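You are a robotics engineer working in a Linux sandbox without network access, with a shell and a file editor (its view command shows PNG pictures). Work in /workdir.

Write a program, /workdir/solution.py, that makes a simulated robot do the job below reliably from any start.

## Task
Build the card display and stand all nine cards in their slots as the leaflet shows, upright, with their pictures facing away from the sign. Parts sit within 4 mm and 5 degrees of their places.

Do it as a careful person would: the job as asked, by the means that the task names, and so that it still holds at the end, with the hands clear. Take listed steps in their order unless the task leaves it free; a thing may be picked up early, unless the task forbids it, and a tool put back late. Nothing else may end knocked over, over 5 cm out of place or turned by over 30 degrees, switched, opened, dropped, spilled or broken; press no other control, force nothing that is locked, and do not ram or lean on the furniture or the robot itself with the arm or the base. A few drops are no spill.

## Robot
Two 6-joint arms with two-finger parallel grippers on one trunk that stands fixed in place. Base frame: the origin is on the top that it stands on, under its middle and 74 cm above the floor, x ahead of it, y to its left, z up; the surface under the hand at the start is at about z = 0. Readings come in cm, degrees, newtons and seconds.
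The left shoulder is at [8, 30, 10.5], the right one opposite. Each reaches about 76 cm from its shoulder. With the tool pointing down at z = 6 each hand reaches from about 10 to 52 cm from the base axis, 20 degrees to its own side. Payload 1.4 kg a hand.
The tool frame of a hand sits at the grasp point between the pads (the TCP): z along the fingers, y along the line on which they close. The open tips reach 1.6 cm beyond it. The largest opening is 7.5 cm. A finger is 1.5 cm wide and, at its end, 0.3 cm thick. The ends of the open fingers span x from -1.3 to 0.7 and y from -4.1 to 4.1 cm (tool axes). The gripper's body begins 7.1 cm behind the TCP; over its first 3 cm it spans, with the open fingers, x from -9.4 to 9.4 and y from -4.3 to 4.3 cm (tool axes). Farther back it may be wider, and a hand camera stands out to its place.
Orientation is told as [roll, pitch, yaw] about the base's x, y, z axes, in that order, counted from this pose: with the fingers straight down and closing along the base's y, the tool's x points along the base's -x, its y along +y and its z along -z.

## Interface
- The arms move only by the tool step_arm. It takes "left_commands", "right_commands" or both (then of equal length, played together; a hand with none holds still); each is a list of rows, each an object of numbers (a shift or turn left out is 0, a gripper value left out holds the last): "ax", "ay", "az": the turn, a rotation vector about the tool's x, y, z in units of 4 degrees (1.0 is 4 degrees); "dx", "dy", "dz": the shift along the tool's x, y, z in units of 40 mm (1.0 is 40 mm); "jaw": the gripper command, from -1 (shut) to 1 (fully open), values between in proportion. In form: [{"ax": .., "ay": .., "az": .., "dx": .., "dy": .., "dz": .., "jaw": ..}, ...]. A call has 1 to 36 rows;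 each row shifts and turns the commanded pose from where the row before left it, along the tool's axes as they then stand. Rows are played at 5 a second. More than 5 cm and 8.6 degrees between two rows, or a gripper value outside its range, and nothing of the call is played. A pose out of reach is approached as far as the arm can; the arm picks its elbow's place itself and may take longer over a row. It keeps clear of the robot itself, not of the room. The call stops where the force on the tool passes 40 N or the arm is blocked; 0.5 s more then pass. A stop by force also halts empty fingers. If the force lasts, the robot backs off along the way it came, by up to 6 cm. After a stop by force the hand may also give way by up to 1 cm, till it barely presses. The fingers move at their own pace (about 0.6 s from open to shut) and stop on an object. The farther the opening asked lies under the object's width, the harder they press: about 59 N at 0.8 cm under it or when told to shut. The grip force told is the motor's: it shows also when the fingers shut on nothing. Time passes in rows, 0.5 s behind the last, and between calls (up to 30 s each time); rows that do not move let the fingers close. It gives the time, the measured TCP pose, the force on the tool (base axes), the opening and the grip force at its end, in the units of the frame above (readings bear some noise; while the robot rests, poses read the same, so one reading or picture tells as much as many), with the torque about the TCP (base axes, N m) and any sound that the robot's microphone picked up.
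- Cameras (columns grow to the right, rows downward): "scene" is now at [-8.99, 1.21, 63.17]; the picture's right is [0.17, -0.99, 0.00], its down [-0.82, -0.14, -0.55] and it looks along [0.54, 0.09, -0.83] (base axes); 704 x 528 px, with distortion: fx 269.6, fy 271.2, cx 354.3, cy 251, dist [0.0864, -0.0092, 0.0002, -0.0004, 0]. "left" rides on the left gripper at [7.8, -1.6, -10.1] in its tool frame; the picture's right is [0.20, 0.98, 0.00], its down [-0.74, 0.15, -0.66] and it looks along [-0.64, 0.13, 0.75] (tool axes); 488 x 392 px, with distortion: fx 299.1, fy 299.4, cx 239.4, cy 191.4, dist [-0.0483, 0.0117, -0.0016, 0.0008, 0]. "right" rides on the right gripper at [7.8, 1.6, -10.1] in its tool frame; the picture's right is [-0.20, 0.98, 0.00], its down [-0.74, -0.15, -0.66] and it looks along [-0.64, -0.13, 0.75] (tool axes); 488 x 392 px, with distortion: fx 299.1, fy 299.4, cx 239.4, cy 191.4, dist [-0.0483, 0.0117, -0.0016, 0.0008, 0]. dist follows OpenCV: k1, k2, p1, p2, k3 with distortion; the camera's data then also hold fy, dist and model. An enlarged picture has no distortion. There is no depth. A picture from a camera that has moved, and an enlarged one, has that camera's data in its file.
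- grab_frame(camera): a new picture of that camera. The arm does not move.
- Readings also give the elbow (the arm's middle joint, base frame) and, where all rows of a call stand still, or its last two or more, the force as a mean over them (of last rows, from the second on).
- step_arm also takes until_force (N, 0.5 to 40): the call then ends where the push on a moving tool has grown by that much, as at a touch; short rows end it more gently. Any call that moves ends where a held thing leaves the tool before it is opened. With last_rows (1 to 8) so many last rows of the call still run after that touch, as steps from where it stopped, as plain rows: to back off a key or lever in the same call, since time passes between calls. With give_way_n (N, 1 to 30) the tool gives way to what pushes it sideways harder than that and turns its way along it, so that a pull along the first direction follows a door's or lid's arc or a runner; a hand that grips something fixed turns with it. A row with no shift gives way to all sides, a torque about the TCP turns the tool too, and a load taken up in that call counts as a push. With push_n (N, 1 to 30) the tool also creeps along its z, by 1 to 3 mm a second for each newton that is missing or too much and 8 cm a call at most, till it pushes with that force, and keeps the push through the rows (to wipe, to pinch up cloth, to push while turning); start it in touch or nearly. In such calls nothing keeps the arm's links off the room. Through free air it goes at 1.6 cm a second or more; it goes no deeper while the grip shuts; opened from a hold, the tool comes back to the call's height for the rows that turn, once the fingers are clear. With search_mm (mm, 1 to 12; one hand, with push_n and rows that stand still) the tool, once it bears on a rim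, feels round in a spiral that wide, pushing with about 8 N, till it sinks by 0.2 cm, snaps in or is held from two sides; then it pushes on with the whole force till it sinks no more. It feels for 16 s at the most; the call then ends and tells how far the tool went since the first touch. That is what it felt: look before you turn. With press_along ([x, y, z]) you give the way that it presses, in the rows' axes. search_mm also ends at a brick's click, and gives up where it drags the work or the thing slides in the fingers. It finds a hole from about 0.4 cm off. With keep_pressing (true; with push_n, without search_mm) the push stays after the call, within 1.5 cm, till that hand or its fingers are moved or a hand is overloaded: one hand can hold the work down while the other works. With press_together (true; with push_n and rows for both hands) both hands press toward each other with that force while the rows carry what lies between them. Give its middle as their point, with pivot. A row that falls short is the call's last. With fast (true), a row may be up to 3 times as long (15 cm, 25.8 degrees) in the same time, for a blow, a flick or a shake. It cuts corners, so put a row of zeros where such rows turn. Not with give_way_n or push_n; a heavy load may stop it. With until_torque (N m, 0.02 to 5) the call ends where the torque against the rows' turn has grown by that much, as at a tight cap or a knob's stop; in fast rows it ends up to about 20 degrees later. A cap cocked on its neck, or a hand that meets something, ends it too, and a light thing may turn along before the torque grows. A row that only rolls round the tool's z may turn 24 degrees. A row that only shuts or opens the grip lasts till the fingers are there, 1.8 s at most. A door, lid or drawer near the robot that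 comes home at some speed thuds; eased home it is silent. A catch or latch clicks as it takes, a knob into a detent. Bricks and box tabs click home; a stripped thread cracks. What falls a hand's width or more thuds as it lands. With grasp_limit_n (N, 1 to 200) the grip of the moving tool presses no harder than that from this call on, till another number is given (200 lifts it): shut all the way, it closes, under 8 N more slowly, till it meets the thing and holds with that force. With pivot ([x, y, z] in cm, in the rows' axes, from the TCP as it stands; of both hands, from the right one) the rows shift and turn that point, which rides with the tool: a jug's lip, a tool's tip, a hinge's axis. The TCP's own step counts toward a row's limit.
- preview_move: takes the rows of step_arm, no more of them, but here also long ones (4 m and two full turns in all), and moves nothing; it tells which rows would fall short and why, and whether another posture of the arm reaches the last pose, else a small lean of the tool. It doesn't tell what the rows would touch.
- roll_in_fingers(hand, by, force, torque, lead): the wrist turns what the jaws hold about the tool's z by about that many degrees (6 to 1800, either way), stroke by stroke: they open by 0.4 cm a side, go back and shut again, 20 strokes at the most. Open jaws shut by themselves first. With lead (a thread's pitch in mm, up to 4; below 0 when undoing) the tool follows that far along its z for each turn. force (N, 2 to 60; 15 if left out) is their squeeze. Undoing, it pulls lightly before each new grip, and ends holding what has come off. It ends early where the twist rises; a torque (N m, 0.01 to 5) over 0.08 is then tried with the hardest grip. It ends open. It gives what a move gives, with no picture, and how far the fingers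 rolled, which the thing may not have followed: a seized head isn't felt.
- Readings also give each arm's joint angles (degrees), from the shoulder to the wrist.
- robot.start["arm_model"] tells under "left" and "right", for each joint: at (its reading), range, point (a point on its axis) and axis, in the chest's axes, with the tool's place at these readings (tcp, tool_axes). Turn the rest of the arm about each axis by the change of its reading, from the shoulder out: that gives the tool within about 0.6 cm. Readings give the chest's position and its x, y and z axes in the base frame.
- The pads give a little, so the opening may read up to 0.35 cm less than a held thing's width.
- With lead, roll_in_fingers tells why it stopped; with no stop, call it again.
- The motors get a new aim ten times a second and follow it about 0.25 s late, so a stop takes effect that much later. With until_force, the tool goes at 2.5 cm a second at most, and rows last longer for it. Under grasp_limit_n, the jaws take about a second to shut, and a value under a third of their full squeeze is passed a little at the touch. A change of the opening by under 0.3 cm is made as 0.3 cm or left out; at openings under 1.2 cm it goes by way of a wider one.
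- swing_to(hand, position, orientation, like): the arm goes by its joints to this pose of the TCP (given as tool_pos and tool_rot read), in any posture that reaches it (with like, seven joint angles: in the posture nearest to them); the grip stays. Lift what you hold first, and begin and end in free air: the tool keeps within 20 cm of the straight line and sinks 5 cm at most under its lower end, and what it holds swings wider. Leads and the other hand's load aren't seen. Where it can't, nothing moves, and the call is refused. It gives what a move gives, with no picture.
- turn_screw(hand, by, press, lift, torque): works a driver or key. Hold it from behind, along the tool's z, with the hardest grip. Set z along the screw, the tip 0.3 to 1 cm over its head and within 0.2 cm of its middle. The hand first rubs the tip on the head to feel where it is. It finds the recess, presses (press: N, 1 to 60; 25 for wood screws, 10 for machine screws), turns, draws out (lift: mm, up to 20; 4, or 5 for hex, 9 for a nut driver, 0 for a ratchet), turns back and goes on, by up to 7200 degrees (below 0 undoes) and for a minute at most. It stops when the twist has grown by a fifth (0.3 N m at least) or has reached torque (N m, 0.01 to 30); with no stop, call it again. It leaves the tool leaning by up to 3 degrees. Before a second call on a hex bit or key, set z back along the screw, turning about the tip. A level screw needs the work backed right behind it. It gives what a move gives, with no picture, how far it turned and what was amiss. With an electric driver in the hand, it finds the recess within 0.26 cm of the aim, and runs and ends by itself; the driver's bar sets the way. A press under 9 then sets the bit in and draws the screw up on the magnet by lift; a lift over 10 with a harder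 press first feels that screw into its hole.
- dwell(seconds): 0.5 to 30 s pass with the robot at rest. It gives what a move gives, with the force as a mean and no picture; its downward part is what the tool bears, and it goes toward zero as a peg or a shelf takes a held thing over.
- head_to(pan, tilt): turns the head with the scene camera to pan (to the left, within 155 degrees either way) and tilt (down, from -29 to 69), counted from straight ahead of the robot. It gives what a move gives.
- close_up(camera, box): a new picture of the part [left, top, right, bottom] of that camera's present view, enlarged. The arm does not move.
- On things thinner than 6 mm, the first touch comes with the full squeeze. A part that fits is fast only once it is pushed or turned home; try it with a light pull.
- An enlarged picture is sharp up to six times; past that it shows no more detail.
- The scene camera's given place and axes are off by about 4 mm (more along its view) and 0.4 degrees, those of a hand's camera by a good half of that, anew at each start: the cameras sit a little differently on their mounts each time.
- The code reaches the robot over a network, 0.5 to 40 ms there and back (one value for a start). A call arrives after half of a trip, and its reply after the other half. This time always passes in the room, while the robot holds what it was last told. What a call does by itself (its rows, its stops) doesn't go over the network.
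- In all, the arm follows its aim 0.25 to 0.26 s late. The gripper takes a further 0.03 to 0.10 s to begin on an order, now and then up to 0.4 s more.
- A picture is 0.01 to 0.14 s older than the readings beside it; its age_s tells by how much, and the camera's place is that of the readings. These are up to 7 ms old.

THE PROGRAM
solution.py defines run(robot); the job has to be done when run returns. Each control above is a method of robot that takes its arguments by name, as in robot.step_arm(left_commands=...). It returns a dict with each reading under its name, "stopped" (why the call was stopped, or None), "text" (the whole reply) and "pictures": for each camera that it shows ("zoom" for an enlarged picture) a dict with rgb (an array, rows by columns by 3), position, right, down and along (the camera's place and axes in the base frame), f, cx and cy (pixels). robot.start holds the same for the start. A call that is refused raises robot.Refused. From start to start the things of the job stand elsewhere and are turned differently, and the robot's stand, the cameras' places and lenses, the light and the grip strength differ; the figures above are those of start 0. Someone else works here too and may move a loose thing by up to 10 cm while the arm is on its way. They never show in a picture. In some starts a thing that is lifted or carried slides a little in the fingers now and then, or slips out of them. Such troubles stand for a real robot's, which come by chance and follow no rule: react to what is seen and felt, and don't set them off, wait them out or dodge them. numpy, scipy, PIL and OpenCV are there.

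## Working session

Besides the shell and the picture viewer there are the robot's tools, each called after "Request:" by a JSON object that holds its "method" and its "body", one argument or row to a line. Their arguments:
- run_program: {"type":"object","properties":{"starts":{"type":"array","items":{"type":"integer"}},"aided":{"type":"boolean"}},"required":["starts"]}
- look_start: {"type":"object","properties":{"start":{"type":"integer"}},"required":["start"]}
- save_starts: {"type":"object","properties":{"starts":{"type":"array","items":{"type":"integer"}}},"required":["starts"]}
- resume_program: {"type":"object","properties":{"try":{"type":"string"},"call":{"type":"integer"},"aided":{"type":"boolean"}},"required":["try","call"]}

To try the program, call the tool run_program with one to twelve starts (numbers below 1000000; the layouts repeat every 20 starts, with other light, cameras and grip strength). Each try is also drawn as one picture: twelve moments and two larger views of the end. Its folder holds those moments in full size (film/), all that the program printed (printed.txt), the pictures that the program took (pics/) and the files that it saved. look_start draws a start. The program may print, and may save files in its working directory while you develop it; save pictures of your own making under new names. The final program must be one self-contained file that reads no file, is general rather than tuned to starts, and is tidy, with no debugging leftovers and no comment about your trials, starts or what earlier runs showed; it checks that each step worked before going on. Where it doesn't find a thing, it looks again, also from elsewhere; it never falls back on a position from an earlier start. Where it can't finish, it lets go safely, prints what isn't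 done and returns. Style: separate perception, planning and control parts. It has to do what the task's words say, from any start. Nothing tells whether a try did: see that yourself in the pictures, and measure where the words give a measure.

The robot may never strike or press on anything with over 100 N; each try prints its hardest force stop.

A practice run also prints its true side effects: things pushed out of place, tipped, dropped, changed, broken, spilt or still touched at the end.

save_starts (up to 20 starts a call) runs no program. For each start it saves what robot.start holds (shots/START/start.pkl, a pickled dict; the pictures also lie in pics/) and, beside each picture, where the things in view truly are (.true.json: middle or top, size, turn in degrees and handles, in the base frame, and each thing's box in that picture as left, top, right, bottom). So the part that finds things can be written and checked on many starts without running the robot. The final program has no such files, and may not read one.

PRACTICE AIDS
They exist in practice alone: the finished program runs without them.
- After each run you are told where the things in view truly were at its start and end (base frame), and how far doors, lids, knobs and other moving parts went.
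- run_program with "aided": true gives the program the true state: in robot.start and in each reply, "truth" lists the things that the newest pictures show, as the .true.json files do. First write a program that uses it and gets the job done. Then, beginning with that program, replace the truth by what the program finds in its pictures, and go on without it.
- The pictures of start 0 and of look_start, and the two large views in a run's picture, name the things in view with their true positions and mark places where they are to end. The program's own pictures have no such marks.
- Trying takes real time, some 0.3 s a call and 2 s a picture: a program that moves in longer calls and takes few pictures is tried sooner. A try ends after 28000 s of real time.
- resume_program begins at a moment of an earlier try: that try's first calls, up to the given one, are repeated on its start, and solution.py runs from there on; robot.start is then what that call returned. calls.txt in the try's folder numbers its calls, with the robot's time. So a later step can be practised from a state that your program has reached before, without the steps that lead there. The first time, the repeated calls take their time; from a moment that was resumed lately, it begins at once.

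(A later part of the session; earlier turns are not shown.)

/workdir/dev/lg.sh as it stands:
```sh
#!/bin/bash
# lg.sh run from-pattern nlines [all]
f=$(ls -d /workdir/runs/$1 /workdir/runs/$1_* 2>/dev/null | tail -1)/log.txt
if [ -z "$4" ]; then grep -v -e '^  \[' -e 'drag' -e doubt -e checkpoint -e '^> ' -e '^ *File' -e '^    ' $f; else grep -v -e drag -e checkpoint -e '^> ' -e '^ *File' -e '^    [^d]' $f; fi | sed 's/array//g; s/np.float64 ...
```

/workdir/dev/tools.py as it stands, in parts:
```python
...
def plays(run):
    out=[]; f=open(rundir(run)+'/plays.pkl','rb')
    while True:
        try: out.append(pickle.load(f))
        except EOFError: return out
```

```bash
cd /workdir; grep -e '^E' -e leg -e TROUBLE -e Error -e sits runs/043_start21/log.txt | cut -c1-170; tail -3 runs/043_start21/log.txt
```

```text
  sits red card 1.00 [-0.02 -0.49 -0.14] [6.6  0.12 0.14]
leg right [-1.2  0.   7.3] [ 0.74  0.   -0.67]
E around red card 2.81 -6 -6 -6
E fix -6 True y0.09 z0.03 r0.1 1.21:+4 0.39:0 0.82:0 0.97:+2 2.81:-6 | -6 -6 -6
E rel y-0.09 z0.06 r0.6 0 y-0.12 z0.05 r0.6 0 - y-0.12 z0.05 r0.6 0 -> 0.43:0 0.66:0 1.09:0 2.77:0 | 0 -6 -6
E fix +6 True y-0.07 z-0.06 r-0.4 1.17:+2 0.35:0 0.70:+1 1.01:+1 2.81:+1 | +1 -6 -6
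E rel y-0.03 z0.00 r-0.2 +1 y-0.05 z0.01 r-0.3 +1 True y-0.01 z0.00 r0.1 0 -> 0.43:0 0.66:0 1.09:0 2.77:0 | 0 -6 -6
E fix +6 True y-0.06 z-0.15 r0.0 1.17:+4 0.35:0 0.70:+2 1.01:+3 2.81:+6 | +6 -6 -6
E rel y-0.08 z-0.11 r-0.1 +1 y-0.07 z-0.09 r-0.1 +1 - y-0.07 z-0.09 r-0.1 +1 -> 0.43:0 0.66:0 1.09:0 2.77:0 | 0 -6 -6
E fix +6 True y-0.10 z-0.05 r-0.8 1.17:+5 0.35:+1 0.70:+3 1.01:+4 2.81:+6 | +6 -6 -6
E rel y0.01 z-0.05 r-0.3 +1 y0.02 z-0.04 r-0.3 +1 True y0.02 z-0.04 r-0.3 +1 -> 0.43:0 0.66:+2 1.09:+4 2.77:+4 | +4 -6 -6
E fix +4 True y-0.06 z-0.02 r-0.2 1.17:-3 0.39:+1 0.82:0 1.01:+3 2.81:+6 | +6 -6 -6
E rel y-0.03 z-0.04 r-0.1 0 y-0.06 z-0.04 r-0.0 0 - y-0.06 z-0.04 r-0.0 0 -> 0.43:0 0.66:+2 1.09:+3 2.77:+6 | +6 -6 -6
E fix +6 True y-0.11 z-0.05 r-0.5 1.17:+2 0.35:0 0.70:0 1.01:0 2.81:0 | 0 -6 -6
E rel y-0.12 z-0.02 r0.3 0 y-0.12 z-0.03 r0.3 0 True y-0.03 z0.01 r0.4 0 -> 0.43:0 0.66:0 1.09:0 2.77:0 | 0 -6 -6
E off -4 -6 -6
  sits blue card 0.85 [ 0.09 -0.51 -0.11] [ 6.75  0.51 -0.04]
leg right [0.  0.  7.3] [ 0.5   0.   -0.87]
E around blue card 2.77 -4 -6 -6
E fix -6 True y0.10 z0.12 r0.6 1.17:0 0.39:0 0.78:0 1.05:0 2.77:0 | -4 0 -6
E rel y0.02 z0.18 r0.3 +1 y-0.02 z0.18 r0.4 +1 - y-0.02 z0.18 r0.4 +1 -> 0.47:+1 0.70:0 1.09:0 2.81:0 | -6 0 -6
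E fix -6 True y0.10 z-0.04 r0.5 1.21:-3 0.39:0 0.78:0 1.05:0 2.77:0 | -6 0 -6
E rel y0.12 z-0.01 r0.2 0 y0.11 z-0.00 r0.2 0 True y0.02 z-0.02 r0.1 +1 -> 0.47:0 0.70:+1 0.97:0 2.81:0 | -6 0 -6
E fix -6 True y0.07 z-0.06 r0.6 1.21:+4 0.39:+1 0.82:+2 1.01:+2 2.81:+2 | -6 +2 -6
E rel y0.13 z-0.09 r0.4 0 y0.15 z-0.07 r0.5 0 - y0.15 z-0.07 r0.5 0 -> 0.47:0 0.70:0 1.09:0 2.81:0 | -6 0 -6
E fix -6 True y0.10 z-0.16 r0.0 1.21:0 0.43:0 0.62:+1 1.01:+3 2.85:-3 | -6 -3 -6
E rel y0.08 z-0.15 r0.0 0 y0.07 z-0.14 r0.0 0 True y0.02 z-0.15 r-0.3 +1 -> 0.47:0 0.70:0 0.97:0 2.81:0 | -6 0 -6
E fix -6 True y0.09 z-0.05 r0.2 1.21:0 0.35:0 0.74:+2 1.01:+3 2.85:-6 | -6 -6 -6
E rel y0.15 z-0.03 r0.2 0 y0.14 z-0.03 r0.2 0 - y0.14 z-0.03 r0.2 0 -> 0.47:0 0.70:0 0.97:0 2.81:0 | -6 0 -6
E fix -6 True y0.06 z0.08 r0.3 1.21:+2 0.39:+1 0.74:+2 1.05:+3 2.77:-6 | -6 -6 -6
E rel y0.13 z0.02 r0.3 0 y0.14 z0.02 r0.3 0 True y0.05 z0.03 r0.1 0 -> 0.47:0 0.70:0 1.09:0 2.81:0 | -6 0 -6
E off -6 +6 -6
  sits yellow card 0.76 [-0.   -0.52 -0.11] [ 6.51 -0.02 -0.16]
leg right [0.  0.  7.3] [ 0.5   0.   -0.87]
E around yellow card 2.81 -6 +6 -6
E fix -6 True y0.14 z0.08 r-0.2 1.21:+4 0.35:0 0.74:+2 1.05:+3 2.77:+3 | -6 +6 +3
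E rel y0.22 z0.06 r-0.2 0 y0.25 z0.07 r-0.3 +1 - y0.25 z0.07 r-0.3 +1 -> 0.47:0 0.70:+2 0.97:+2 2.81:+2 | -6 +6 +2
E fix +2 True y-0.08 z-0.03 r-0.5 1.21:+2 0.39:0 0.82:0 1.29:0 2.81:0 | -6 +6 0
E rel y0.03 z-0.02 r0.0 0 y-0.01 z-0.01 r0.0 0 True y-0.01 z-0.01 r0.0 0 -> 0.47:0 0.70:+1 0.97:0 2.81:0 | -6 +6 0
E fix +4 True y-0.07 z-0.02 r-0.7 1.21:+3 0.35:0 0.74:0 1.01:0 2.85:0 | -6 +6 0
E rel y0.01 z0.00 r0.3 0 y-0.00 z-0.01 r0.3 0 - y-0.00 z-0.01 r0.3 0 -> 0.43:0 0.70:0 1.09:0 2.81:0 | -6 +6 0
E fix +6 True y-0.08 z-0.02 r-0.5 1.21:+1 0.43:0 0.66:+2 1.05:+3 2.77:+6 | -6 +6 +6
E rel y-0.03 z0.03 r-0.2 +1 y0.07 z0.06 r-0.2 +1 True y-0.01 z0.11 r-0.3 +1 -> 0.47:+1 0.70:+2 1.09:+4 2.81:+6 | -6 +6 +6
E fix +6 True y-0.08 z0.10 r-0.4 1.21:-2 0.43:0 0.62:0 1.01:0 2.85:0 | -6 +6 0
E rel y0.11 z0.18 r0.4 0 y0.16 z0.20 r0.3 0 - y0.16 z0.20 r0.3 0 -> 0.47:+1 0.70:0 1.09:0 2.81:0 | -6 +6 0
E fix +4 True y-0.14 z-0.08 r-0.6 1.21:-4 0.43:0 0.62:+2 1.01:+3 2.85:+6 | -6 +6 +6
E rel y-0.08 z-0.07 r-0.0 0 y-0.08 z-0.06 r-0.1 0 True y-0.03 z-0.06 r-0.0 0 -> 0.47:+1 0.70:+2 0.97:+2 2.81:+2 | -6 +6 +2
E off -6 +6 +2
E fix +4 True y-0.14 z-0.08 r-0.6 1.21:-4 0.43:0 0.62:+2 1.01:+3 2.85:+6 | -6 +6 +6
E rel y-0.08 z-0.07 r-0.0 0 y-0.08 z-0.06 r-0.1 0 True y-0.03 z-0.06 r-0.0 0 -> 0.47:+1 0.70:+2 0.97:+2 2.81:+2 | -6 +6 +2
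E off -6 +6 +2
```

```bash
cd /workdir
for s in 38 19 35; do echo == $s; grep -n -m1 TROUBLE runs/041_start$s/log.txt; done; n=$(grep -n -m1 'plan middle shelf' runs/041_start38/log.txt | cut -d: -f1); dev/lg.sh 041_start38 'plan middle shelf' 40 all
```

```text
== 38
229:TROUBLE Stopped the right arm was stopped: stopped in row 7 (right hand): the held thing left the tool; the commanded pose is now the measured one
== 19
300:TROUBLE Trouble the shelf is not to be found
== 35
209:TROUBLE Astray the shelf is not where it should be
plan middle shelf -3.64 [('right', ([-7. , 0. , 2.25]), ([0.67, 0. , -0.74]))]
rake 912 gap 1.00 slack 13.0 swing 20 [0.49 0.53 -0.69]
 [287] look right z1.0 base 153/0.86 shelf 135/0.97 shelf 70/0.99 sign 94/0.81
 doubt 0.37
 approach right shelf way 19 moved [0. -0. 0.] match 0.96
 [296] look right z1.0 shelf 186/0.93 shelf 116/0.94 sign 48/0.74
 raked [69.89 -33.84 -134.68] [68.92 -32.77 -153.88] [68.5 -31.92 -153.68]
plan middle shelf -1.70 [('right', ([-3.5 , 0. , 2.25]), ([0.67, 0. , -0.74]))]
 [298] look right z1.0 shelf 118/0.93 shelf 188/0.94 sign 73/0.66
 doubt 0.30
 approach right shelf way 20 moved [-0.03 0. 0.03] match 0.93
 closed 3.53 of 3.6
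 [305] look right z1.0 shelf 129/0.85 shelf 61/0.99 sign 58/0.47X
 in hand shelf 0.84 [0.02 0.02 0. ] [-0.35 0.27 -0.32]
TROUBLE Stopped the right arm was stopped: stopped in row 7 (right hand): the held thing left the tool; the commanded pose is now the measured one
plan middle shelf -1.96 [('right', ([-3.48, -0.02, 2.45]), ([0.68, -0.01, -0.74]))]
 [311] look right z1.0 base 107/0.77 white tray 71/0.82 shelf 97/0.13X sign 46/0.98
 in hand shelf 0.0 [0. 0. -0.01] [-0. 0.01 -0. ]
 [312] look right z1.0 base 107/0.78 white tray 71/0.78 shelf 90/0.15X sign 46/0.96
 in hand shelf 0.0 [0. 0. -0.] [-0. 0. -0.]
TROUBLE Astray the shelf is not where it should be
plan middle shelf -1.96 [('right', ([-3.48, -0.02, 2.44]), ([0.68, -0.01, -0.74]))]
 [316] look right z1.0 base 108/0.75 white tray 75/0.75 shelf 86/0.18X sign 52/0.98
 in hand shelf 0.0 [0. -0. -0.] [-0. 0. -0.]
 [317] look right z1.0 base 109/0.76 white tray 75/0.76 shelf 94/0.13X sign 51/0.98
 in hand shelf 0.0 [0. -0. -0.] [-0. 0. -0.]
TROUBLE Astray the shelf is not where it should be
plan middle shelf -1.96 [('right', ([-3.47, -0.02, 2.44]), ([0.68, -0.01, -0.74]))]
 [321] look right z1.0 base 109/0.71 white tray 72/0.74 shelf 114/0.18X sign 52/0.90
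 in hand shelf 0.0 [-0. -0. 0.] [-0. 0. -0.]
 [322] look right z1.0 base 109/0.78 white tray 72/0.75 shelf 120/0.22X sign 52/0.95
 in hand shelf 0.0 [-0. -0. 0.] [-0. 0. -0.]
TROUBLE Astray the shelf is not where it should be
plan middle shelf -1.96 [('right', ([-3.48, -0.02, 2.44]), ([0.68, -0.01, -0.74]))]
 [326] look right z1.0 base 109/0.75 white tray 75/0.73 shelf 139/0.14X sign 54/0.96
 in hand shelf 0.0 [0. -0. 0.] [-0. 0. -0.]
 [327] look right z1.0 base 109/0.75 white tray 75/0.76 shelf 93/0.17X sign 53/0.98
 in hand shelf 0.0 [0. -0. -0.] [-0. 0. -0.]
TROUBLE Astray the shelf is not where it should be
plan middle shelf -1.96 [('right', ([-3.47, -0.02, 2.44]), ([0.68, -0.01, -0.74]))]
```

```bash
cd /workdir; dev/lg.sh 041_start19 'plan back shelf' 60 all; echo; dev/lg.sh 041_start35 'plan sign' 50 all
```

```text
plan back shelf -inf []
rake 240 gap 0.69 slack 15.0 swing 31 [0.68 -0.15 -0.72]
 [333] look right z1.0 shelf 147/0.91
 doubt 0.41
 approach right shelf way 20 moved [0.01 -0.01 0.01] match 0.91
 [344] look right z1.0 shelf 151/0.11X sign 111/0.85
 [346] look right z1.0 shelf 179/0.13X sign 40/0.86
 [348] look right z1.0 base 176/0.98 shelf 156/0.10X sign 60/0.92
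 [350] look right z1.0 base 193/0.70 shelf 144/0.11X sign 64/0.95
 [352] look right z1.0 base 314/0.96 white tray 262/0.72 shelf 87/0.12X sign 76/0.99
 [354] look left z1.0 base 352/0.86 white tray 238/0.50X shelf 82/0.20X sign 69/0.98
 [356] look right z1.0 base 497/0.97 shelf 112/0.19X sign 32/0.98
 [358] look left z1.0 base 281/0.90 shelf 72/0.25X sign 51/1.00
 [360] look left z1.0 base 367/0.92 white tray 101/0.66 shelf 69/0.08X sign 67/0.96
 [362] look right z1.0 base 116/0.80
 [364] look left z1.0 base 24/0.74 white tray 288/0.60
 [366] look right z1.0 base 58/0.63 white tray 379/0.59
 [368] look right z1.0 base 60/0.68 shelf 86/0.06X sign 25/0.85
 [370] look left z1.0 
 [372] look right z1.0 base 204/0.86 white tray 35/0.74
 [374] look left z1.0 base 268/0.79 sign 39/0.94
TROUBLE Trouble the shelf is not to be found
plan back shelf -2.10 [('right', ([-10. , 0. , 2.25]), ([0.67, 0. , -0.74]))]
 [378] look right z1.0 shelf 146/0.08X sign 56/0.79
TROUBLE Astray the shelf is not where it should be
 [382] look right z1.0 shelf 180/0.06X sign 50/0.82
 [384] look right z1.0 base 9/0.10X shelf 169/0.09X sign 43/0.79
 [387] look right z1.0 base 148/0.96 shelf 123/0.14X sign 86/0.91
 [389] look right z1.0 base 53/0.96 shelf 131/0.13X sign 66/0.98
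 [391] look right z1.0 base 514/0.91 white tray 192/0.71 shelf 132/0.09X sign 54/0.98
 [393] look left z1.0 base 276/0.92 white tray 345/0.50X shelf 117/0.18X sign 59/0.96
 [395] look right z1.0 base 334/0.94 shelf 53/0.12X sign 64/1.00
 [397] look left z1.0 base 310/0.90 white tray 31/0.36X shelf 15/0.21X sign 44/1.00
 [399] look left z1.0 base 186/0.88 white tray 192/0.51X shelf 123/0.16X sign 44/0.93
 [401] look right z1.0 base 105/0.93 shelf 7/0.02X
 [404] look left z1.0 base 283/0.91
 [407] look left z1.0 white tray 334/0.67
 [409] look right z1.0 base 163/0.91 white tray 440/0.60
 [411] look right z1.0 base 350/0.81 shelf 118/0.07X sign 45/0.93
 [413] look left z1.0 
 [415] look right z1.0 base 39/0.60 white tray 109/0.53X
 [418] look left z1.0 base 63/0.80
 [420] look right z1.0 base 74/0.89 white tray 404/0.69
Traceback (most recent call last):
<run_path>.Astray: the shelf is not where it should be

During handling of the above exception, another exception occurred:

Traceback (most recent call last):
<run_path>.Trouble: the shelf is not to be found

 sits left side 0.76 [-0. 0.02 -0.09] [0.12 -0.06 0.1 ]
 sits right side 0.75 [-0.01 0.03 -0.08] [0.31 -0.04 -0.09]
 sits front shelf 0.84 [-0.02 0.07 -0.15] [0.16 -0.02 0.07]
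 sits middle shelf 0.99 [0.06 0.01 -0.13] [-0.5 -0.08 0.25]
cpu 80.85 undone ['back shelf', 'left post', 'right post', 'sign', 'red card', 'blue card', 'yellow card', 'green card', 'pink card', 'purple card', 'orange car

plan sign -4.03 [('right', ([0. , 0. , 3.7]), ([-0.74, -0. , -0.67])), ('left', ([-6. , 0. , 2.2]), ([-0.5 , 0. , 0.87])), ('right', ([0. , 0. , 2.2]), ([0.59, 
 [437] look right z1.0 base 110/0.92 sign 88/0.02X
TROUBLE Astray the sign is not where it should be
 [441] look right z1.0 base 146/0.86 sign 112/0.04X
 [443] look right z1.0 base 435/0.78 sign 82/0.02X
 [446] look right z1.0 base 461/0.88 sign 64/0.02X
found sign [56.81 -19.52 -0.07] was [61.39 -24.27 0.31]
plan sign -4.12 [('right', ([-3. , 0. , 3.7]), ([-0.59, -0. , -0.81])), ('left', ([3. , 0. , 2.2]), ([0.31, 0. , 0.95])), ('right', ([-3. , 0. , 2.2]), ([0.59, 
 [448] look right z1.0 base 226/0.91 sign 76/0.93
 doubt 0.47
 approach right sign way 20 moved [0.01 0. 0.02] match 0.93
 closed 2.14 of 2.2
 [453] look right z1.0 base 154/0.88 sign 51/0.69
 in hand sign 0.68 [-0.08 -0. 0.05] [0.01 -0.44 -0.19]
 [456] look right z1.0 base 7/0.10X sign 50/0.79
 in hand sign 0.79 [0.03 -0. 0.01] [-0.02 0.16 -0.01]
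 [459] look left z1.0 base 57/0.89 sign 82/0.98
 doubt 0.98
 approach left sign way 20 moved [-0.01 -0.01 -0.02] match 0.97
 closed 2.18 of 2.2
 [467] look left z1.0 base 20/1.00 sign 45/0.65
 in hand sign 0.65 [0.07 0.01 0.02] [0.29 -0.49 0.07]
 [473] look left z1.0 sign 46/0.88
 in hand sign 0.88 [0.02 0. -0. ] [0.17 -0.14 0. ]
 [475] look right z1.0 sign 78/0.90
 doubt 1.02
 [476] look right z1.5 sign 81/0.82
 doubt 0.88
 approach right sign way 20 moved [-0.21 0.15 0.28] match 0.82
 closed 2.18 of 2.2
 [483] look right z1.0 sign 77/0.82
 in hand sign 0.82 [0.09 -0.01 -0.23] [-0.51 -0.48 -0.14]
 [488] look right z1.0 base 57/0.75 white tray 160/0.84 sign 73/0.65
 in hand sign 0.65 [-0.01 0. 0. ] [-0.02 -0.18 -0. ]
 doubt 1.30
 [490] look right z1.0 base 104/0.87 white tray 176/0.81 sign 73/0.62
 doubt 1.14
 [492] look left z2.1 base 225/0.93 sign 125/0.58
 doubt 0.69
 lined up sign 0 False aim [0. 0.] [-0.01 -0.03 3.02] [0.5 0.6 0.2]
 sink 0.0 [0.08 -0. 2.49] [0.4 0.5 0.1] [2.56 2.42]
 sink 0.0 [0.35 -0.03 2.52] [-0.2 -0.6 0.3] [2.43 2.61]
 sink 4.0 [0.09 -0.08 2.41] [-0.5 -0.2 0.1] [2.38 2.44]
 lined up sign 1 True aim [-0.05 0.05] [-0.17 0.08 2.95] [-0. 0.1 0.2]
 sink 0.0 [-0.12 -0.03 2.43] [-0.1 -0. -0. ] [2.43 2.44]
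 sink 0.0 [0.08 -0.14 2.61] [-0.9 -1.5 -0. ] [2.39 2.83]
 sink 4.0 [-0.17 -0.1 2.5 ] [-1. -0.9 -0.1] [2.37 2.63]
 lined up sign 2 True aim [0. 0.15] [-0. 0.21 2.99] [-0. -0. -0.]
 sink 0.0 [0.04 0.12 2.43] [-0. -0.1 -0.1] [2.41 2.45]
 sink 0.0 [0.35 0.06 2.62] [-0.8 -1.5 0. ] [2.4 2.84]
```

```bash
cd /workdir; grep -l "left the tool" runs/*/log.txt; for f in runs/0{2,3,4}*/log.txt; do grep -B8 -m3 "left the tool" $f | grep -e "in hand" -e "left the" | cut -c1-110 | sed "s|^|$(echo $f | cut -d/ -f2) |"; done; ls runs | wc -l; for r in runs/037_* runs/041_*; do echo $r $(grep -c '^> take' $r/log.txt) $(grep -c '^> hand_over' $r/log.txt) $(grep -c '^found' $r/log.txt); done
```

```text
runs/016_start1/log.txt
runs/041_start38/log.txt
041_start38   in hand shelf 0.8490406552026438 [0.02 0.02 0.  ] [-0.35  0.27 -0.32]
041_start38 TROUBLE Stopped the right arm was stopped: stopped in row 7 (right hand): the held thing left the tool; the co
73
runs/037_start1 5 1 0
runs/037_start11 18 3 0
runs/037_start12 21 7 0
runs/037_start14 15 3 0
runs/037_start15 15 4 0
runs/037_start17 11 4 0
runs/037_start18 4 1 0
runs/037_start2 5 1 0
runs/041_start19 5 1 0
runs/041_start21 33 5 0
runs/041_start22 24 5 0
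runs/041_start31 17 5 2
runs/041_start34 24 5 0
runs/041_start35 9 5 1
runs/041_start37 11 3 0
runs/041_start38 4 1 0
```

```bash
cd /workdir; cat dev/show.py dev/tools.py | head -120; dev/lg.sh 041_start35 'lined up sign 2' 60 all
```

```text
from tools import *
run,cols,s=sys.argv[1],int(sys.argv[2]),float(sys.argv[3]);ims=[];b=bench_of(run)
for n in sys.argv[4:]:
    _,a,v=load_look(run,int(n.rstrip('rb')),not n.endswith('b'),b)
    im=raw(v,s) if n.endswith('r') else overlay(b.world,v,s=s);cv2.putText(im,n+a.hand[0],(4,16),0,.55,(0,255,255),2);ims.append(im)
grid(ims,cols=cols)
import sys,json,glob,pickle,os,time
_src=''.join(open(f).read() for f in sorted(glob.glob('/workdir/src/[0-9]*.py'))+['/workdir/dev/x_common.py'])
open('/tmp/sol_dev.py','w').write(_src); sys.path.insert(0,'/tmp')
from sol_dev import *
import sol_dev
def load(f):
    c=json.load(open(f.replace('.png','.json')))
    c={k:(np.array(v) if isinstance(v,list) else v) for k,v in c.items()}
    c['rgb']=cv2.imread(f)[:,:,::-1].copy(); return c
def grid(ims,out='/workdir/view/a.png',cols=2):
    h=max(i.shape[0] for i in ims);w=max(i.shape[1] for i in ims);cols=min(cols,len(ims));rows=(len(ims)+cols-1)//cols
    S=np.zeros((rows*h,cols*w,3),np.uint8)
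    for k,i in enumerate(ims):
        r,c=divmod(k,cols);S[r*h:r*h+i.shape[0],c*w:c*w+i.shape[1]]=i
    cv2.imwrite(out,S)
def rundir(r): return sorted(glob.glob(f'/workdir/runs/{r}')+glob.glob(f'/workdir/runs/{r}_*'))[-1]
class Dummy:
    Refused=Exception
    def __init__(s,start): s.start=start
def bench_of(run): return Bench(Dummy(pickle.load(open(rundir(run)+'/start.pkl','rb'))))
def load_look(run,n,after=True,b=None):
    b=b or bench_of(run)
    hand,s0,s1,p=pickle.load(open(rundir(run)+'/looks/%03d.pkl'%n,'rb'))
    s0['cov']=s0['cov'].astype(float); s1['cov']=s0['cov']; set_state(b,s1 if after else s0)
    p['rgb']=cv2.imdecode(p['rgb'],1); a=b.world.arms[hand]
    return b,a,View(b.world,a,p)
def looks_of(run): return sorted(int(os.path.basename(f)[:-4]) for f in glob.glob(rundir(run)+'/looks/*.pkl'))
def raw(v,s=1): return cv2.resize(np.clip(v.rgb[:,:,::-1],0,255).astype(np.uint8),None,fx=s,fy=s,interpolation=cv2.INTER_CUBIC)
def rectify(v,frame,xr,yr,s=30,step=1):
    xs=np.arange(xr[0]*s,xr[1]*s)/s;ys=np.arange(yr[1]*s,yr[0]*s,-1)/s
    P=np.stack(np.broadcast_arrays(xs[None],ys[:,None],0),-1).reshape(-1,3)
    px=v.project(transform(inverse(v.camera.pose())@frame,P)).reshape(len(ys),len(xs),2)
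    im=np.clip(v.colours(px)[:,:,::-1],0,255).astype(np.uint8).copy();im[~v.inside(px,0)]=0
    for x in np.arange(np.ceil(xr[0]/step)*step,xr[1],step):
        u=int(round((x-xr[0])*s));cv2.putText(im,'%g'%x,(u-5,10),0,.33,(255,255,0),1)
        for y in np.arange(np.ceil(yr[0]/step)*step,yr[1],step):
            w=int(round((yr[1]-y)*s));cv2.circle(im,(u,w),1,(255,0,0),-1);cv2.putText(im,'%g'%y,(0,w+4),0,.33,(255,255,0),1)
    return im
def load_cp(run,name):
    b=bench_of(run); b.job=Job(b); set_state(b,pickle.load(open(rundir(run)+'/cp_%s.pkl'%name,'rb'))[1]); return b
def binding(w,arm,q,opening,ignore=()):
    c,r=arm.balls(q[None],opening); c=c[0]; out=[]
    for t in w.things():
        if t in ignore or t.parent is arm.tool: continue
        d=box_distances(c,*w.boxes([t]))-r; out.append((round(d.min(),2),t.name,int(d.argmin())))
    R=Room(w,arm); d=np.linalg.norm(c[6:,None]-R.rounds[:,:3],axis=-1)-r[6:,None]-R.rounds[:,3]; out.append((round(d.min(),2),'round',np.unravel_index(d.argmin(),d.shape)))
    return sorted(out,key=lambda o:o[0])[:4]
def plays(run):
    out=[]; f=open(rundir(run)+'/plays.pkl','rb')
    while True:
        try: out.append(pickle.load(f))
        except EOFError: return out
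 lined up sign 2 True aim [0. 0.15] [-0. 0.21 2.99] [-0. -0. -0.]
 sink 0.0 [0.04 0.12 2.43] [-0. -0.1 -0.1] [2.41 2.45]
 sink 0.0 [0.35 0.06 2.62] [-0.8 -1.5 0. ] [2.4 2.84]
 sink 4.0 [0.08 0.01 2.51] [-0.9 -1.1 -0.1] [2.35 2.68]
 [520] look right z1.0 base 108/0.92 white tray 177/0.80 sign 73/0.65
 in hand sign 0.65 [-0.02 0. 0.01] [0. 0.18 0. ]
 doubt 1.28
 [522] look left z2.5 base 349/0.90 sign 102/0.68
 doubt 0.86
 lined up sign 3 True aim [0.05 -0.25] [0.01 -0.13 2.98] [-0.4 -0.2 0.1]
 sink 0.0 [0.15 -0.23 2.5 ] [-0.4 -0.3 0.1] [2.46 2.53]
 sink 0.0 [0.54 -0.43 2.66] [-1.2 -1.6 0. ] [2.42 2.9 ]
 sink 4.0 [0.24 -0.41 2.55] [-1.3 -1. -0.1] [2.4 2.7]
 lined up sign 4 True aim [-0.05 -0.25] [-0.21 -0.09 3.01] [-0.1 -0.1 -0.2]
 sink 0.0 [-0.26 -0.07 2.49] [0. 0.1 -0.1] [2.5 2.48]
 sink 0.0 [0.05 -0.16 2.55] [-0.6 -1. -0.1] [2.4 2.7]
 sink 4.0 [-0.15 -0.31 2.44] [-0.7 -0.6 -0.3] [2.35 2.53]
 lined up sign 5 True aim [0.25 0.05] [0.11 0.29 2.92] [0. -0. 0.4]
 sink 0.0 [0.22 0.28 2.45] [-0. -0.2 0.3] [2.42 2.49]
 sink 0.0 [0.47 0.14 2.62] [-0.6 -1.5 0.4] [2.4 2.84]
 sink 4.0 [0.16 0.09 2.42] [-0.7 -0.7 0.2] [2.32 2.52]
 [543] look right z1.0 base 103/0.87 white tray 176/0.81 sign 74/0.65
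 in hand sign 0.64 [-0.02 0. 0.01] [0.01 0.32 -0.02]
 doubt 1.32
 [545] look left z1.4 base 355/0.80 sign 100/0.88
 doubt 0.78
 lined up sign 6 True aim [-0.1 0.35] [-0.16 0.57 3. ] [0.3 0.6 0.3]
 sink 0.0 [-0.14 0.57 2.49] [0.3 0.4 0.4] [2.55 2.44]
 sink 0.0 [0.08 0.37 2.49] [-0.3 -0.5 0.4] [2.42 2.56]
 sink 4.0 [-0.11 0.36 2.37] [-0.6 0. 0.5] [2.38 2.37]
 lined up sign 7 True aim [0.3 -0.05] [0.19 0.21 2.94] [-0.1 -0.3 0.3]
 sink 0.0 [0.23 0.23 2.43] [0. -0.2 0.5] [2.41 2.46]
 sink 0.0 [0.46 0.13 2.62] [-0.7 -1.4 0.5] [2.4 2.83]
 sink 4.0 [0.27 0.06 2.51] [-0.8 -0.9 0.3] [2.38 2.65]
 lined up sign 8 True aim [0.2 -0.2] [0.09 -0.01 2.94] [-0.1 -0. 0. ]
 sink 0.0 [0.19 -0.08 2.45] [-0.1 -0. -0.1] [2.45 2.46]
 sink 0.0 [0.44 -0.25 2.54] [-0.6 -1. -0.1] [2.39 2.69]
 sink 4.0 [0.21 -0.28 2.4 ] [-0.6 -0.3 -0.1] [2.36 2.45]
 [569] look right z1.0 base 106/0.86 white tray 175/0.82 sign 76/0.64
 in hand sign 0.63 [-0.01 0. 0.01] [0.01 0.08 0. ]
 doubt 1.34
 [571] look left z1.4 base 279/0.83 sign 106/0.80
 doubt 0.80
 lined up sign 9 True aim [0.15 0.25] [0.07 0.48 3.02] [0.3 0.4 0.4]
 sink 0.0 [0.21 0.4 2.5 ] [0.3 0.4 0.4] [2.55 2.44]
 sink 0.0 [0.42 0.37 2.5 ] [-0.2 -0.5 0.4] [2.43 2.58]
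 sink 4.0 [0.19 0.26 2.36] [-0.3 -0. 0.2] [2.36 2.36]
 lined up sign 10 True aim [-0.25 0.2 ] [-0.4 0.5 3. ] [-0. 0.2 0.2]
 sink 0.0 [-0.27 0.44 2.48] [-0. 0.2 0.3] [2.51 2.45]
 sink 0.0 [0.07 0.26 2.52] [-0.5 -0.9 0.3] [2.39 2.64]
 sink 4.0 [-0.11 0.23 2.39] [-0.7 -0.4 0.1] [2.34 2.45]
 lined up sign 11 True aim [0.4 0. ] [0.19 0.2 2.89] [0. 0.2 0.2]
 sink 0.0 [0.38 0.05 2.43] [-0.1 0.1 0.1] [2.46 2.41]
 sink 0.0 [0.79 -0.11 2.57] [-0.7 -1.1 0.1] [2.4 2.73]
 sink 4.0 [0.59 -0.16 2.39] [-0.8 -0.4 -0.1] [2.33 2.46]
TROUBLE Trouble the sign does not go in
plan sign -1.92 [('right', ([-2.94, -0.02, 2.18]), ([0.59, -0.01, -0.81]))]
 [598] look right z1.0 base 56/0.93 white tray 152/0.77 sign 75/0.63
 in hand sign 0.63 [0. 0. -0.01] [0.01 0.31 0.01]
 doubt 1.11
```

```bash
cd /workdir/dev; python3 show.py 041_start35 3 1.0 483 488 492 522 545 571
```

```text
(no output)
```

View /workdir/view/a.png

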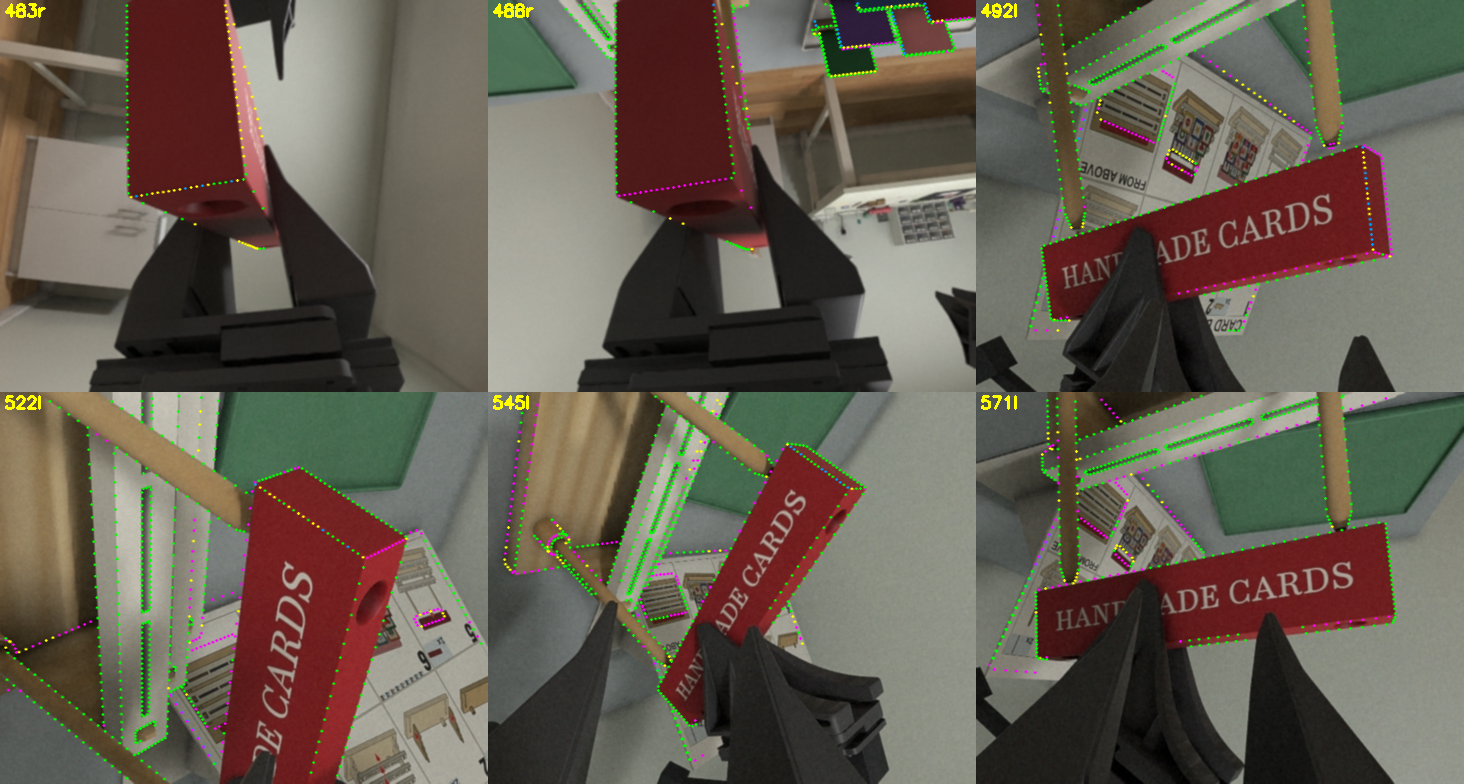

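```bash
cd /workdir/dev; grep -n -B12 -A12 -m1 TROUBLE ../runs/041_start35/log.txt | cut -c1-150 | grep -v -e drag -e checkp; python3 show.py 041_start35 3 1.0 437r 446 448 453 459 475
```

```text
197-  [238] look right z1.0 shelf 182/0.09X shelf 107/0.98 sign 66/0.02X
198-  raked [  69.96  -33.55 -136.97] [  69.86  -33.36 -137.92] [  68.65  -31.57 -155.97]
199-plan middle shelf -3.53 [('right', array([-7.  ,  0.  ,  2.25]), array([ 0.67,  0.  , -0.74]))]
200-rake 703 gap 0.70 slack 15.0 swing 19 [ 0.56  0.44 -0.7 ]
201-  [240] look right z1.0 base 103/0.60 shelf 167/0.97 shelf 87/0.97 sign 103/0.09X
202-    doubt 0.38
203-  approach right shelf way 20 moved [-0.04  0.02  0.01] match 0.9674321736047368
204-  [249] look right z1.0 base 100/0.83 shelf 188/0.10X shelf 96/1.00 sign 69/0.02X
205-  raked [  69.86  -33.36 -137.92] [  69.44  -32.78 -139.37] [  68.63  -31.48 -155.92]
206-plan middle shelf -3.36 [('right', array([-7.  ,  0.  ,  2.25]), array([ 0.67,  0.  , -0.74]))]
207-rake 831 gap 1.00 slack 10.8 swing 16 [ 0.45  0.4  -0.8 ]
208-  [251] look right z1.0 base 111/0.20X shelf 212/0.35X shelf 89/0.12X sign 75/0.13X
209:TROUBLE Astray the shelf is not where it should be
210-  [255] look right z1.0 shelf 140/1.00 shelf 143/0.99 sign 85/0.04X
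211-> fill t=48
212-plan middle shelf -3.36 [('right', array([-7.  ,  0.  ,  2.25]), array([ 0.67,  0.  , -0.74]))]
213-rake 816 gap 0.99 slack 14.6 swing 16 [ 0.48  0.43 -0.76]
214-  [257] look right z1.0 base 153/0.69 shelf 155/0.98 shelf 93/0.95 sign 109/0.08X
215-    doubt 0.36
216-  approach right shelf way 20 moved [-0.01  0.    0.  ] match 0.9769188004155313
217-  [265] look right z1.0 base 235/0.90 shelf 158/0.96 shelf 81/1.00 sign 69/0.02X
218-  raked [  69.4   -32.8  -139.32] [  69.02  -32.35 -147.06] [  68.37  -31.23 -154.32]
219-plan middle shelf -2.07 [('right', array([-3.5 ,  0.  ,  1.95]), array([ 0.74,  0.  , -0.67]))]
220-> take t=51
221-  [267] look right z1.0 shelf 124/0.95 shelf 174/0.97 sign 71/0.04X
```

View /workdir/view/a.png

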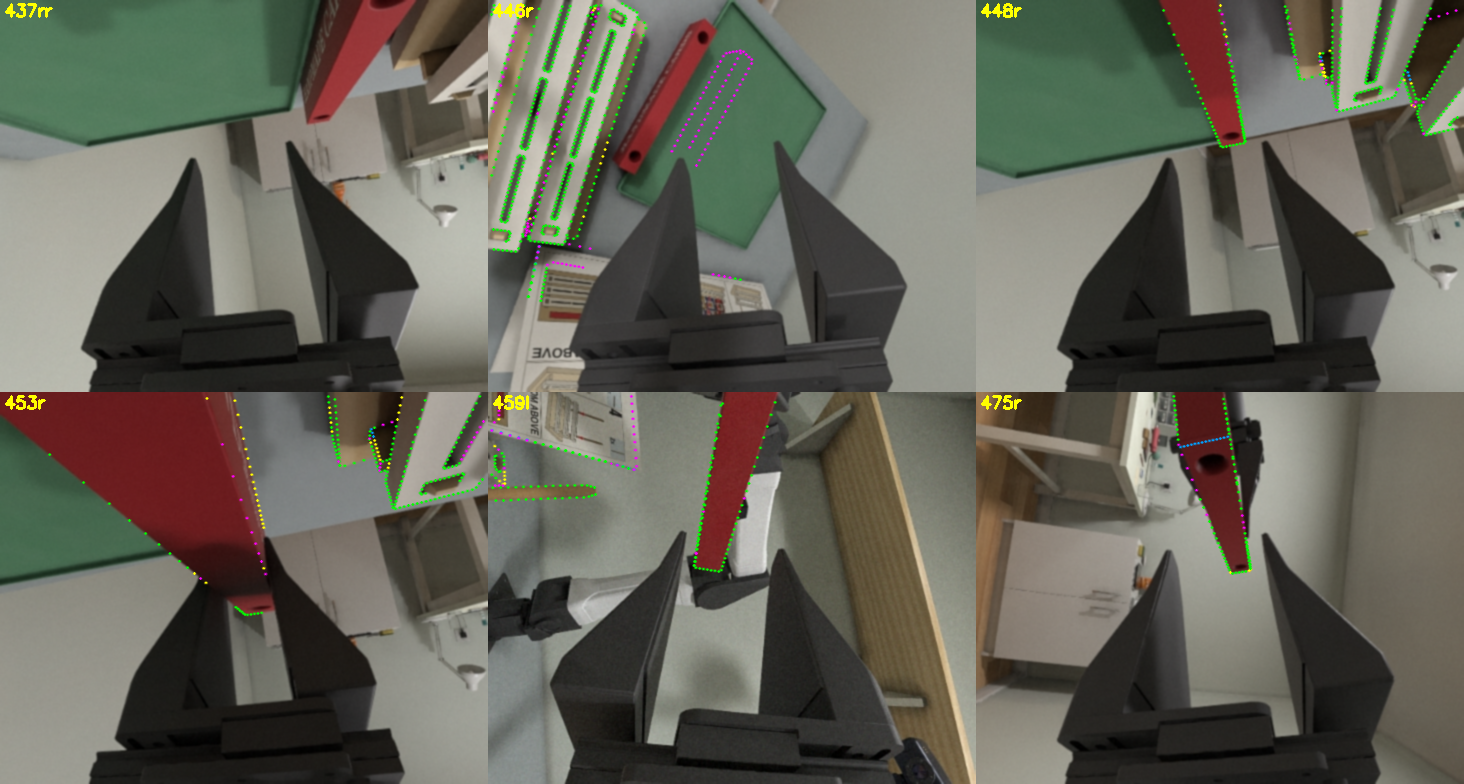

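```bash
cd /workdir/dev; grep -e "look" ../runs/041_start35/log.txt | grep -e green -e sign | head -24 | cut -c1-130; for r in ../runs/041_* ../runs/037_*; do python3 - $r <<'EOF'
import sys,glob,json
r=sys.argv[1]
print(r[-12:],[f.split('/')[-1] for f in glob.glob(r+'/pics/*.true.json')][:2],end='; ')
EOF
done; ls ../shots | head -30; cat ../shots/0/pics/*scene*.true.json | head -c 1500
```

```text
  [8] look right z1.0 base 92/0.97 green tray 480/0.96
  [10] look right z1.0 base 67/0.68 green tray 96/0.72
  [14] look right z1.0 base 235/0.87 white tray 147/0.75 green tray 223/0.97
  [17] look right z1.0 base 84/0.95 green tray 533/0.89
  [19] look right z1.0 base 229/0.80 white tray 75/0.76 green tray 139/0.91
  [23] look right z1.0 base 203/0.75 white tray 24/0.96 green tray 166/0.67
  [25] look right z1.0 base 51/0.91 green tray 517/0.92
  [27] look right z1.0 base 212/0.79 green tray 254/0.67
  [29] look right z1.0 base 279/0.65 white tray 156/0.77 green tray 18/0.94
  [33] look left z1.0 base 263/0.81 white tray 279/0.62 green tray 366/0.91
  [36] look left z1.0 base 222/0.95 white tray 244/0.81 green tray 367/0.89
  [41] look left z1.0 base 156/0.82 white tray 398/0.74 green tray 91/0.45X
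  [46] look left z1.0 base 241/0.73 white tray 68/0.92 green tray 116/0.46X
  [48] look left z1.0 base 285/0.90 white tray 134/0.69 green tray 264/0.94
  [53] look right z1.0 base 88/1.00 green tray 447/0.94
  [106] look right z1.0 base 321/0.84 green tray 26/0.92
  [110] look right z1.0 base 7/0.43X green tray 514/0.91
  [123] look left z1.0 base 33/1.00 side 85/0.98 shelf 13/0.99 sign 12/1.00
  [146] look left z2.4 base 199/0.81 side 167/0.73 shelf 35/1.00 sign 62/0.97
  [175] look right z1.0 base 51/1.00 side 56/0.85 shelf 31/0.74 shelf 120/0.90 shelf 105/0.65 sign 85/0.95
  [180] look right z1.6 base 69/0.80 side 72/0.97 shelf 44/0.78 shelf 86/0.78 shelf 83/0.94 sign 45/0.83
  [189] look right z1.0 base 79/0.67 side 25/0.84 shelf 30/0.73 shelf 28/0.54X shelf 94/0.48X sign 58/0.92
  [196] look right z1.5 base 406/0.74 shelf 30/0.80 shelf 120/0.95 shelf 102/0.92 sign 77/0.93 side 95/0.84 side 97/0.95
  [198] look right z1.0 base 35/0.90 shelf 126/0.96 shelf 189/0.99 shelf 141/0.94 sign 64/0.58
/041_start19 []; /041_start21 []; /041_start22 []; /041_start31 []; /041_start34 []; /041_start35 []; /041_start37 []; /041_start38 []; s/037_start1 []; /037_start11 []; /037_start12 []; /037_start14 []; /037_start15 []; /037_start17 []; /037_start18 []; s/037_start2 []; 0
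1
10
11
12
13
14
15
16
17
18
19
2
3
4
5
6
7
8
9
{"time_s": 0.0, "things": [{"name": "display base", "centre": [45.8, -7.0, 2.5], "size": [28.0, 20.0, 5.0], "yaw": -123.0, "tilt": 0, "foot_top_z": [0.0, 5.0], "box": [356, 174, 476, 268]}, {"name": "stepped side", "centre": [22.7, 22.2, 6.2], "size": [0.9, 13.5, 11.4], "yaw": 135.0, "tilt": 0, "foot_top_z": [0.5, 11.9], "box": [281, 246, 311, 291]}, {"name": "sign post", "centre": [10.5, 9.3, 10.5], "size": [1.2, 1.2, 20.0], "yaw": 135.0, "tilt": 0, "foot_top_z": [0.5, 20.5], "box": [324, 285, 337, 324]}, {"name": "stepped side", "centre": [19.9, 25.1, 6.2], "size": [0.9, 13.5, 11.4], "yaw": 135.0, "tilt": 0, "foot_top_z": [0.5, 11.9], "box": [266, 253, 297, 300]}, {"name": "sign post", "centre": [10.7, 15.6, 10.5], "size": [1.2, 1.2, 20.0], "yaw": 135.0, "tilt": 0, "foot_top_z": [0.5, 20.5], "box": [290, 279, 311, 319]}, {"name": "display sign", "centre": [61.2, -25.2, 2.8], "size": [21.0, 2.2, 4.5], "yaw": -127.0, "tilt": 0, "foot_top_z": [0.5, 5.0], "box": [444, 158, 515, 205]}, {"name": "card shelf", "centre": [76.5, -36.7, 1.3], "size": [27.0, 3.6, 1.6], "yaw": -127.0, "tilt": 0, "foot_top_z": [0.5, 2.1], "box": [469, 135, 526, 165]}, {"name": "red tree card", "centre": [24.9, 15.1, 5.0], "size": [6.4, 0.2, 8.5], "yaw": 135.0, "tilt": 0, "foot_top_z": [0.7, 9.2], "box": [310, 243, 335, 272]}, {"name": "blue star card", "centre": [29.3, 7.0, 5.0], "size": [6.4, 0.2, 8.5], "yaw": 135.0, "tilt": 0, "foot_top_z": [0.7, 9.2], "box": [347, 233, 368, 262]}, {"name": "yellow ba
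```

```bash
cd /workdir/dev; python3 show.py 041_start35 3 1.0 8 25 198 238 249 251;  grep -A40 -m1 'plan front shelf' ../runs/041_start35/log.txt | grep -e look -e rake | cut -c1-130
```

```text
  [198] look right z1.0 base 35/0.90 shelf 126/0.96 shelf 189/0.99 shelf 141/0.94 sign 64/0.58
  [205] look right z1.0 shelf 138/0.91 shelf 24/1.00 shelf 129/0.91 sign 78/0.74
  [208] look right z1.0 base 120/0.68 white tray 23/0.77 shelf 138/0.89 shelf 52/0.99 sign 53/0.03X
  [210] look right z1.0 base 110/0.64 white tray 20/0.83 shelf 144/0.87 shelf 41/0.95 sign 72/0.07X
  [222] look right z1.0 base 115/0.54X shelf 123/0.84 shelf 8/0.95X sign 63/0.07X
  [228] look left z1.3 base 123/0.75 shelf 113/1.00 shelf 137/0.98 sign 85/0.29X shelf 238/0.93
  [229] look right z1.8 base 247/0.83 shelf 30/1.00 sign 101/0.03X
rake 734 gap 1.00 slack 10.2 swing 20 [ 0.49  0.47 -0.73]
  [231] look right z1.0 base 125/0.63 shelf 189/0.96 shelf 79/0.90 sign 94/0.12X
  [238] look right z1.0 shelf 182/0.09X shelf 107/0.98 sign 66/0.02X
```

View /workdir/view/a.png

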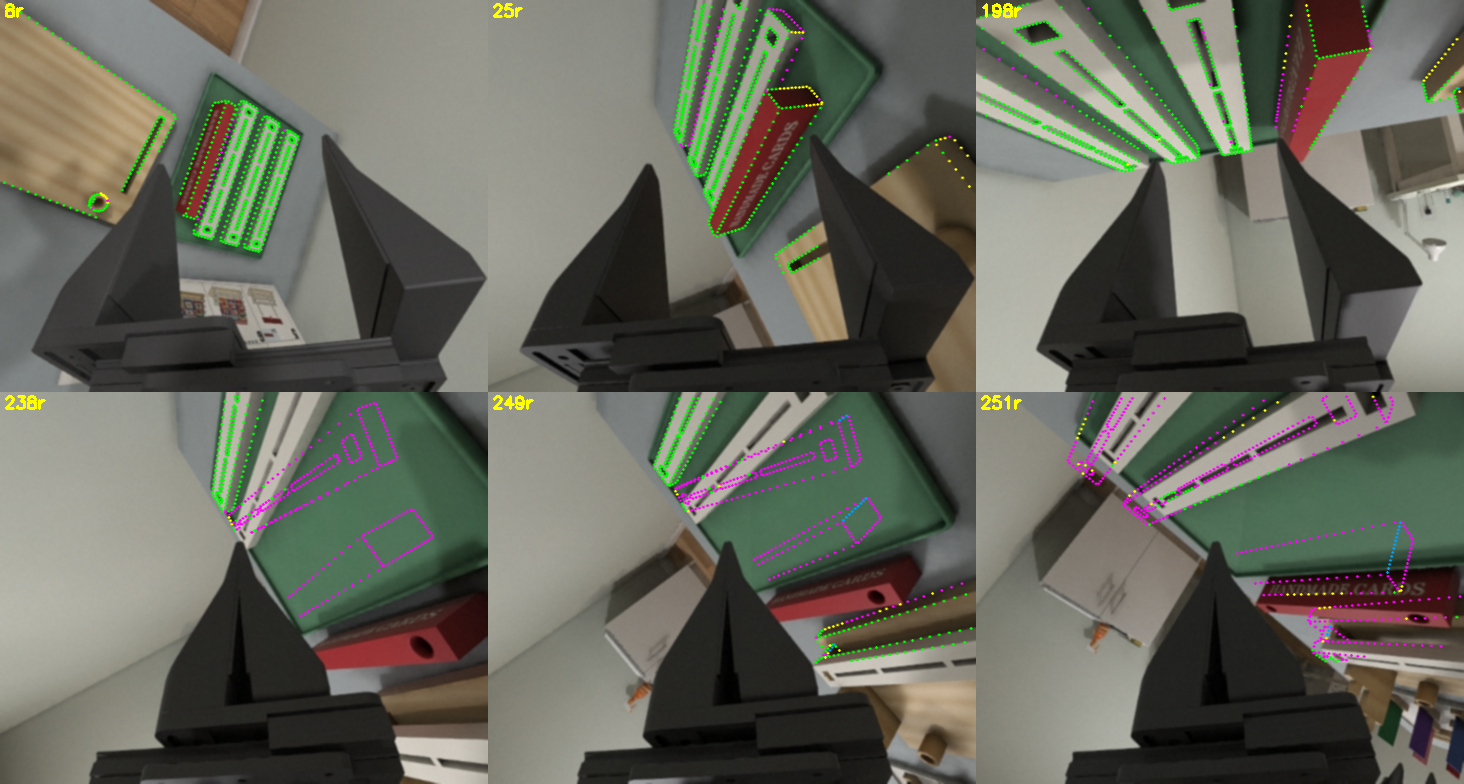

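```bash
cd /workdir/dev; sed -n '203,209p' ../runs/041_start35/calls.txt | cut -c1-400; grep -A12 -m1 'plan front shelf' ../runs/041_start35/log.txt | cut -c1-150; python3 show.py 041_start35 3 1.0 205 208 228; cat > /tmp/t.py <<'EOF'
import sys; sys.path.insert(0,'/workdir/dev')
from tools import *
for p in plays('041_start35'):
    if 202<=p['n']<=208: print(p['n'],p['by'],p['q0'],p['q'],p['force'],p['text'][:100].replace('\n',' '))
EOF
python3 /tmp/t.py
```

```text
203 409.7 s step_arm
204 412.6 s step_arm
205 412.6 s grab_frame
206 413.7 s step_arm
207 417.3 s step_arm
208 417.3 s grab_frame
209 420.1 s step_arm
plan front shelf -2.27 [('right', array([-3.5 ,  0.  ,  2.25]), array([ 0.67,  0.  , -0.74]))]
> take t=36
  [198] look right z1.0 base 35/0.90 shelf 126/0.96 shelf 189/0.99 shelf 141/0.94 sign 64/0.58
    doubt 0.28
  approach right shelf way 20 moved [ 0.02 -0.06 -0.  ] match 0.9603174603174603
  closed 3.54 of 3.6
  [205] look right z1.0 shelf 138/0.91 shelf 24/1.00 shelf 129/0.91 sign 78/0.74
  in hand shelf 0.9062091673629872 [-0.25  0.02  0.05] [ 0.06 -0.29 -0.01]
checkpoint take206 206
  [208] look right z1.0 base 120/0.68 white tray 23/0.77 shelf 138/0.89 shelf 52/0.99 sign 53/0.03X
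  in hand shelf 0.8868458824961082 [ 0.  0. -0.] [ 0.01  0.02 -0.02]
    doubt 1.10
  [210] look right z1.0 base 110/0.64 white tray 20/0.83 shelf 144/0.87 shelf 41/0.95 sign 72/0.07X
202 settle<approach [ -7.62  53.06  56.57  41.59  58.75 -42.35] [ -7.47  53.21  56.93  41.17  58.78 -42.2 ] [0.5, -0.5, 0.5] clock: 408.2 left_tool_pos: [38.48, -7.33, 22.14] left_tool_rot: [-45.9, 46.5, 36.7] left_contact_fo
204 glide<withdraw [ -7.51  53.24  56.91  41.37  58.58 -42.27] [ -7.59  54.35  43.86  53.57  58.42 -42.39] [-0.3, 0.4, -0.8] clock: 412.6 left_tool_pos: [38.47, -7.34, 22.13] left_tool_rot: [-45.9, 46.5, 36.7] left_contact_fo
207 follow<go [ -7.61  54.42  44.11  53.52  58.54 -42.37] [  1.28   5.17 107.35  38.85  58.96 -42.62] [1.6, -0.3, 0.0] clock: 417.3 left_tool_pos: [38.47, -7.34, 22.11] left_tool_rot: [-45.9, 46.5, 36.7] left_contact_fo
```

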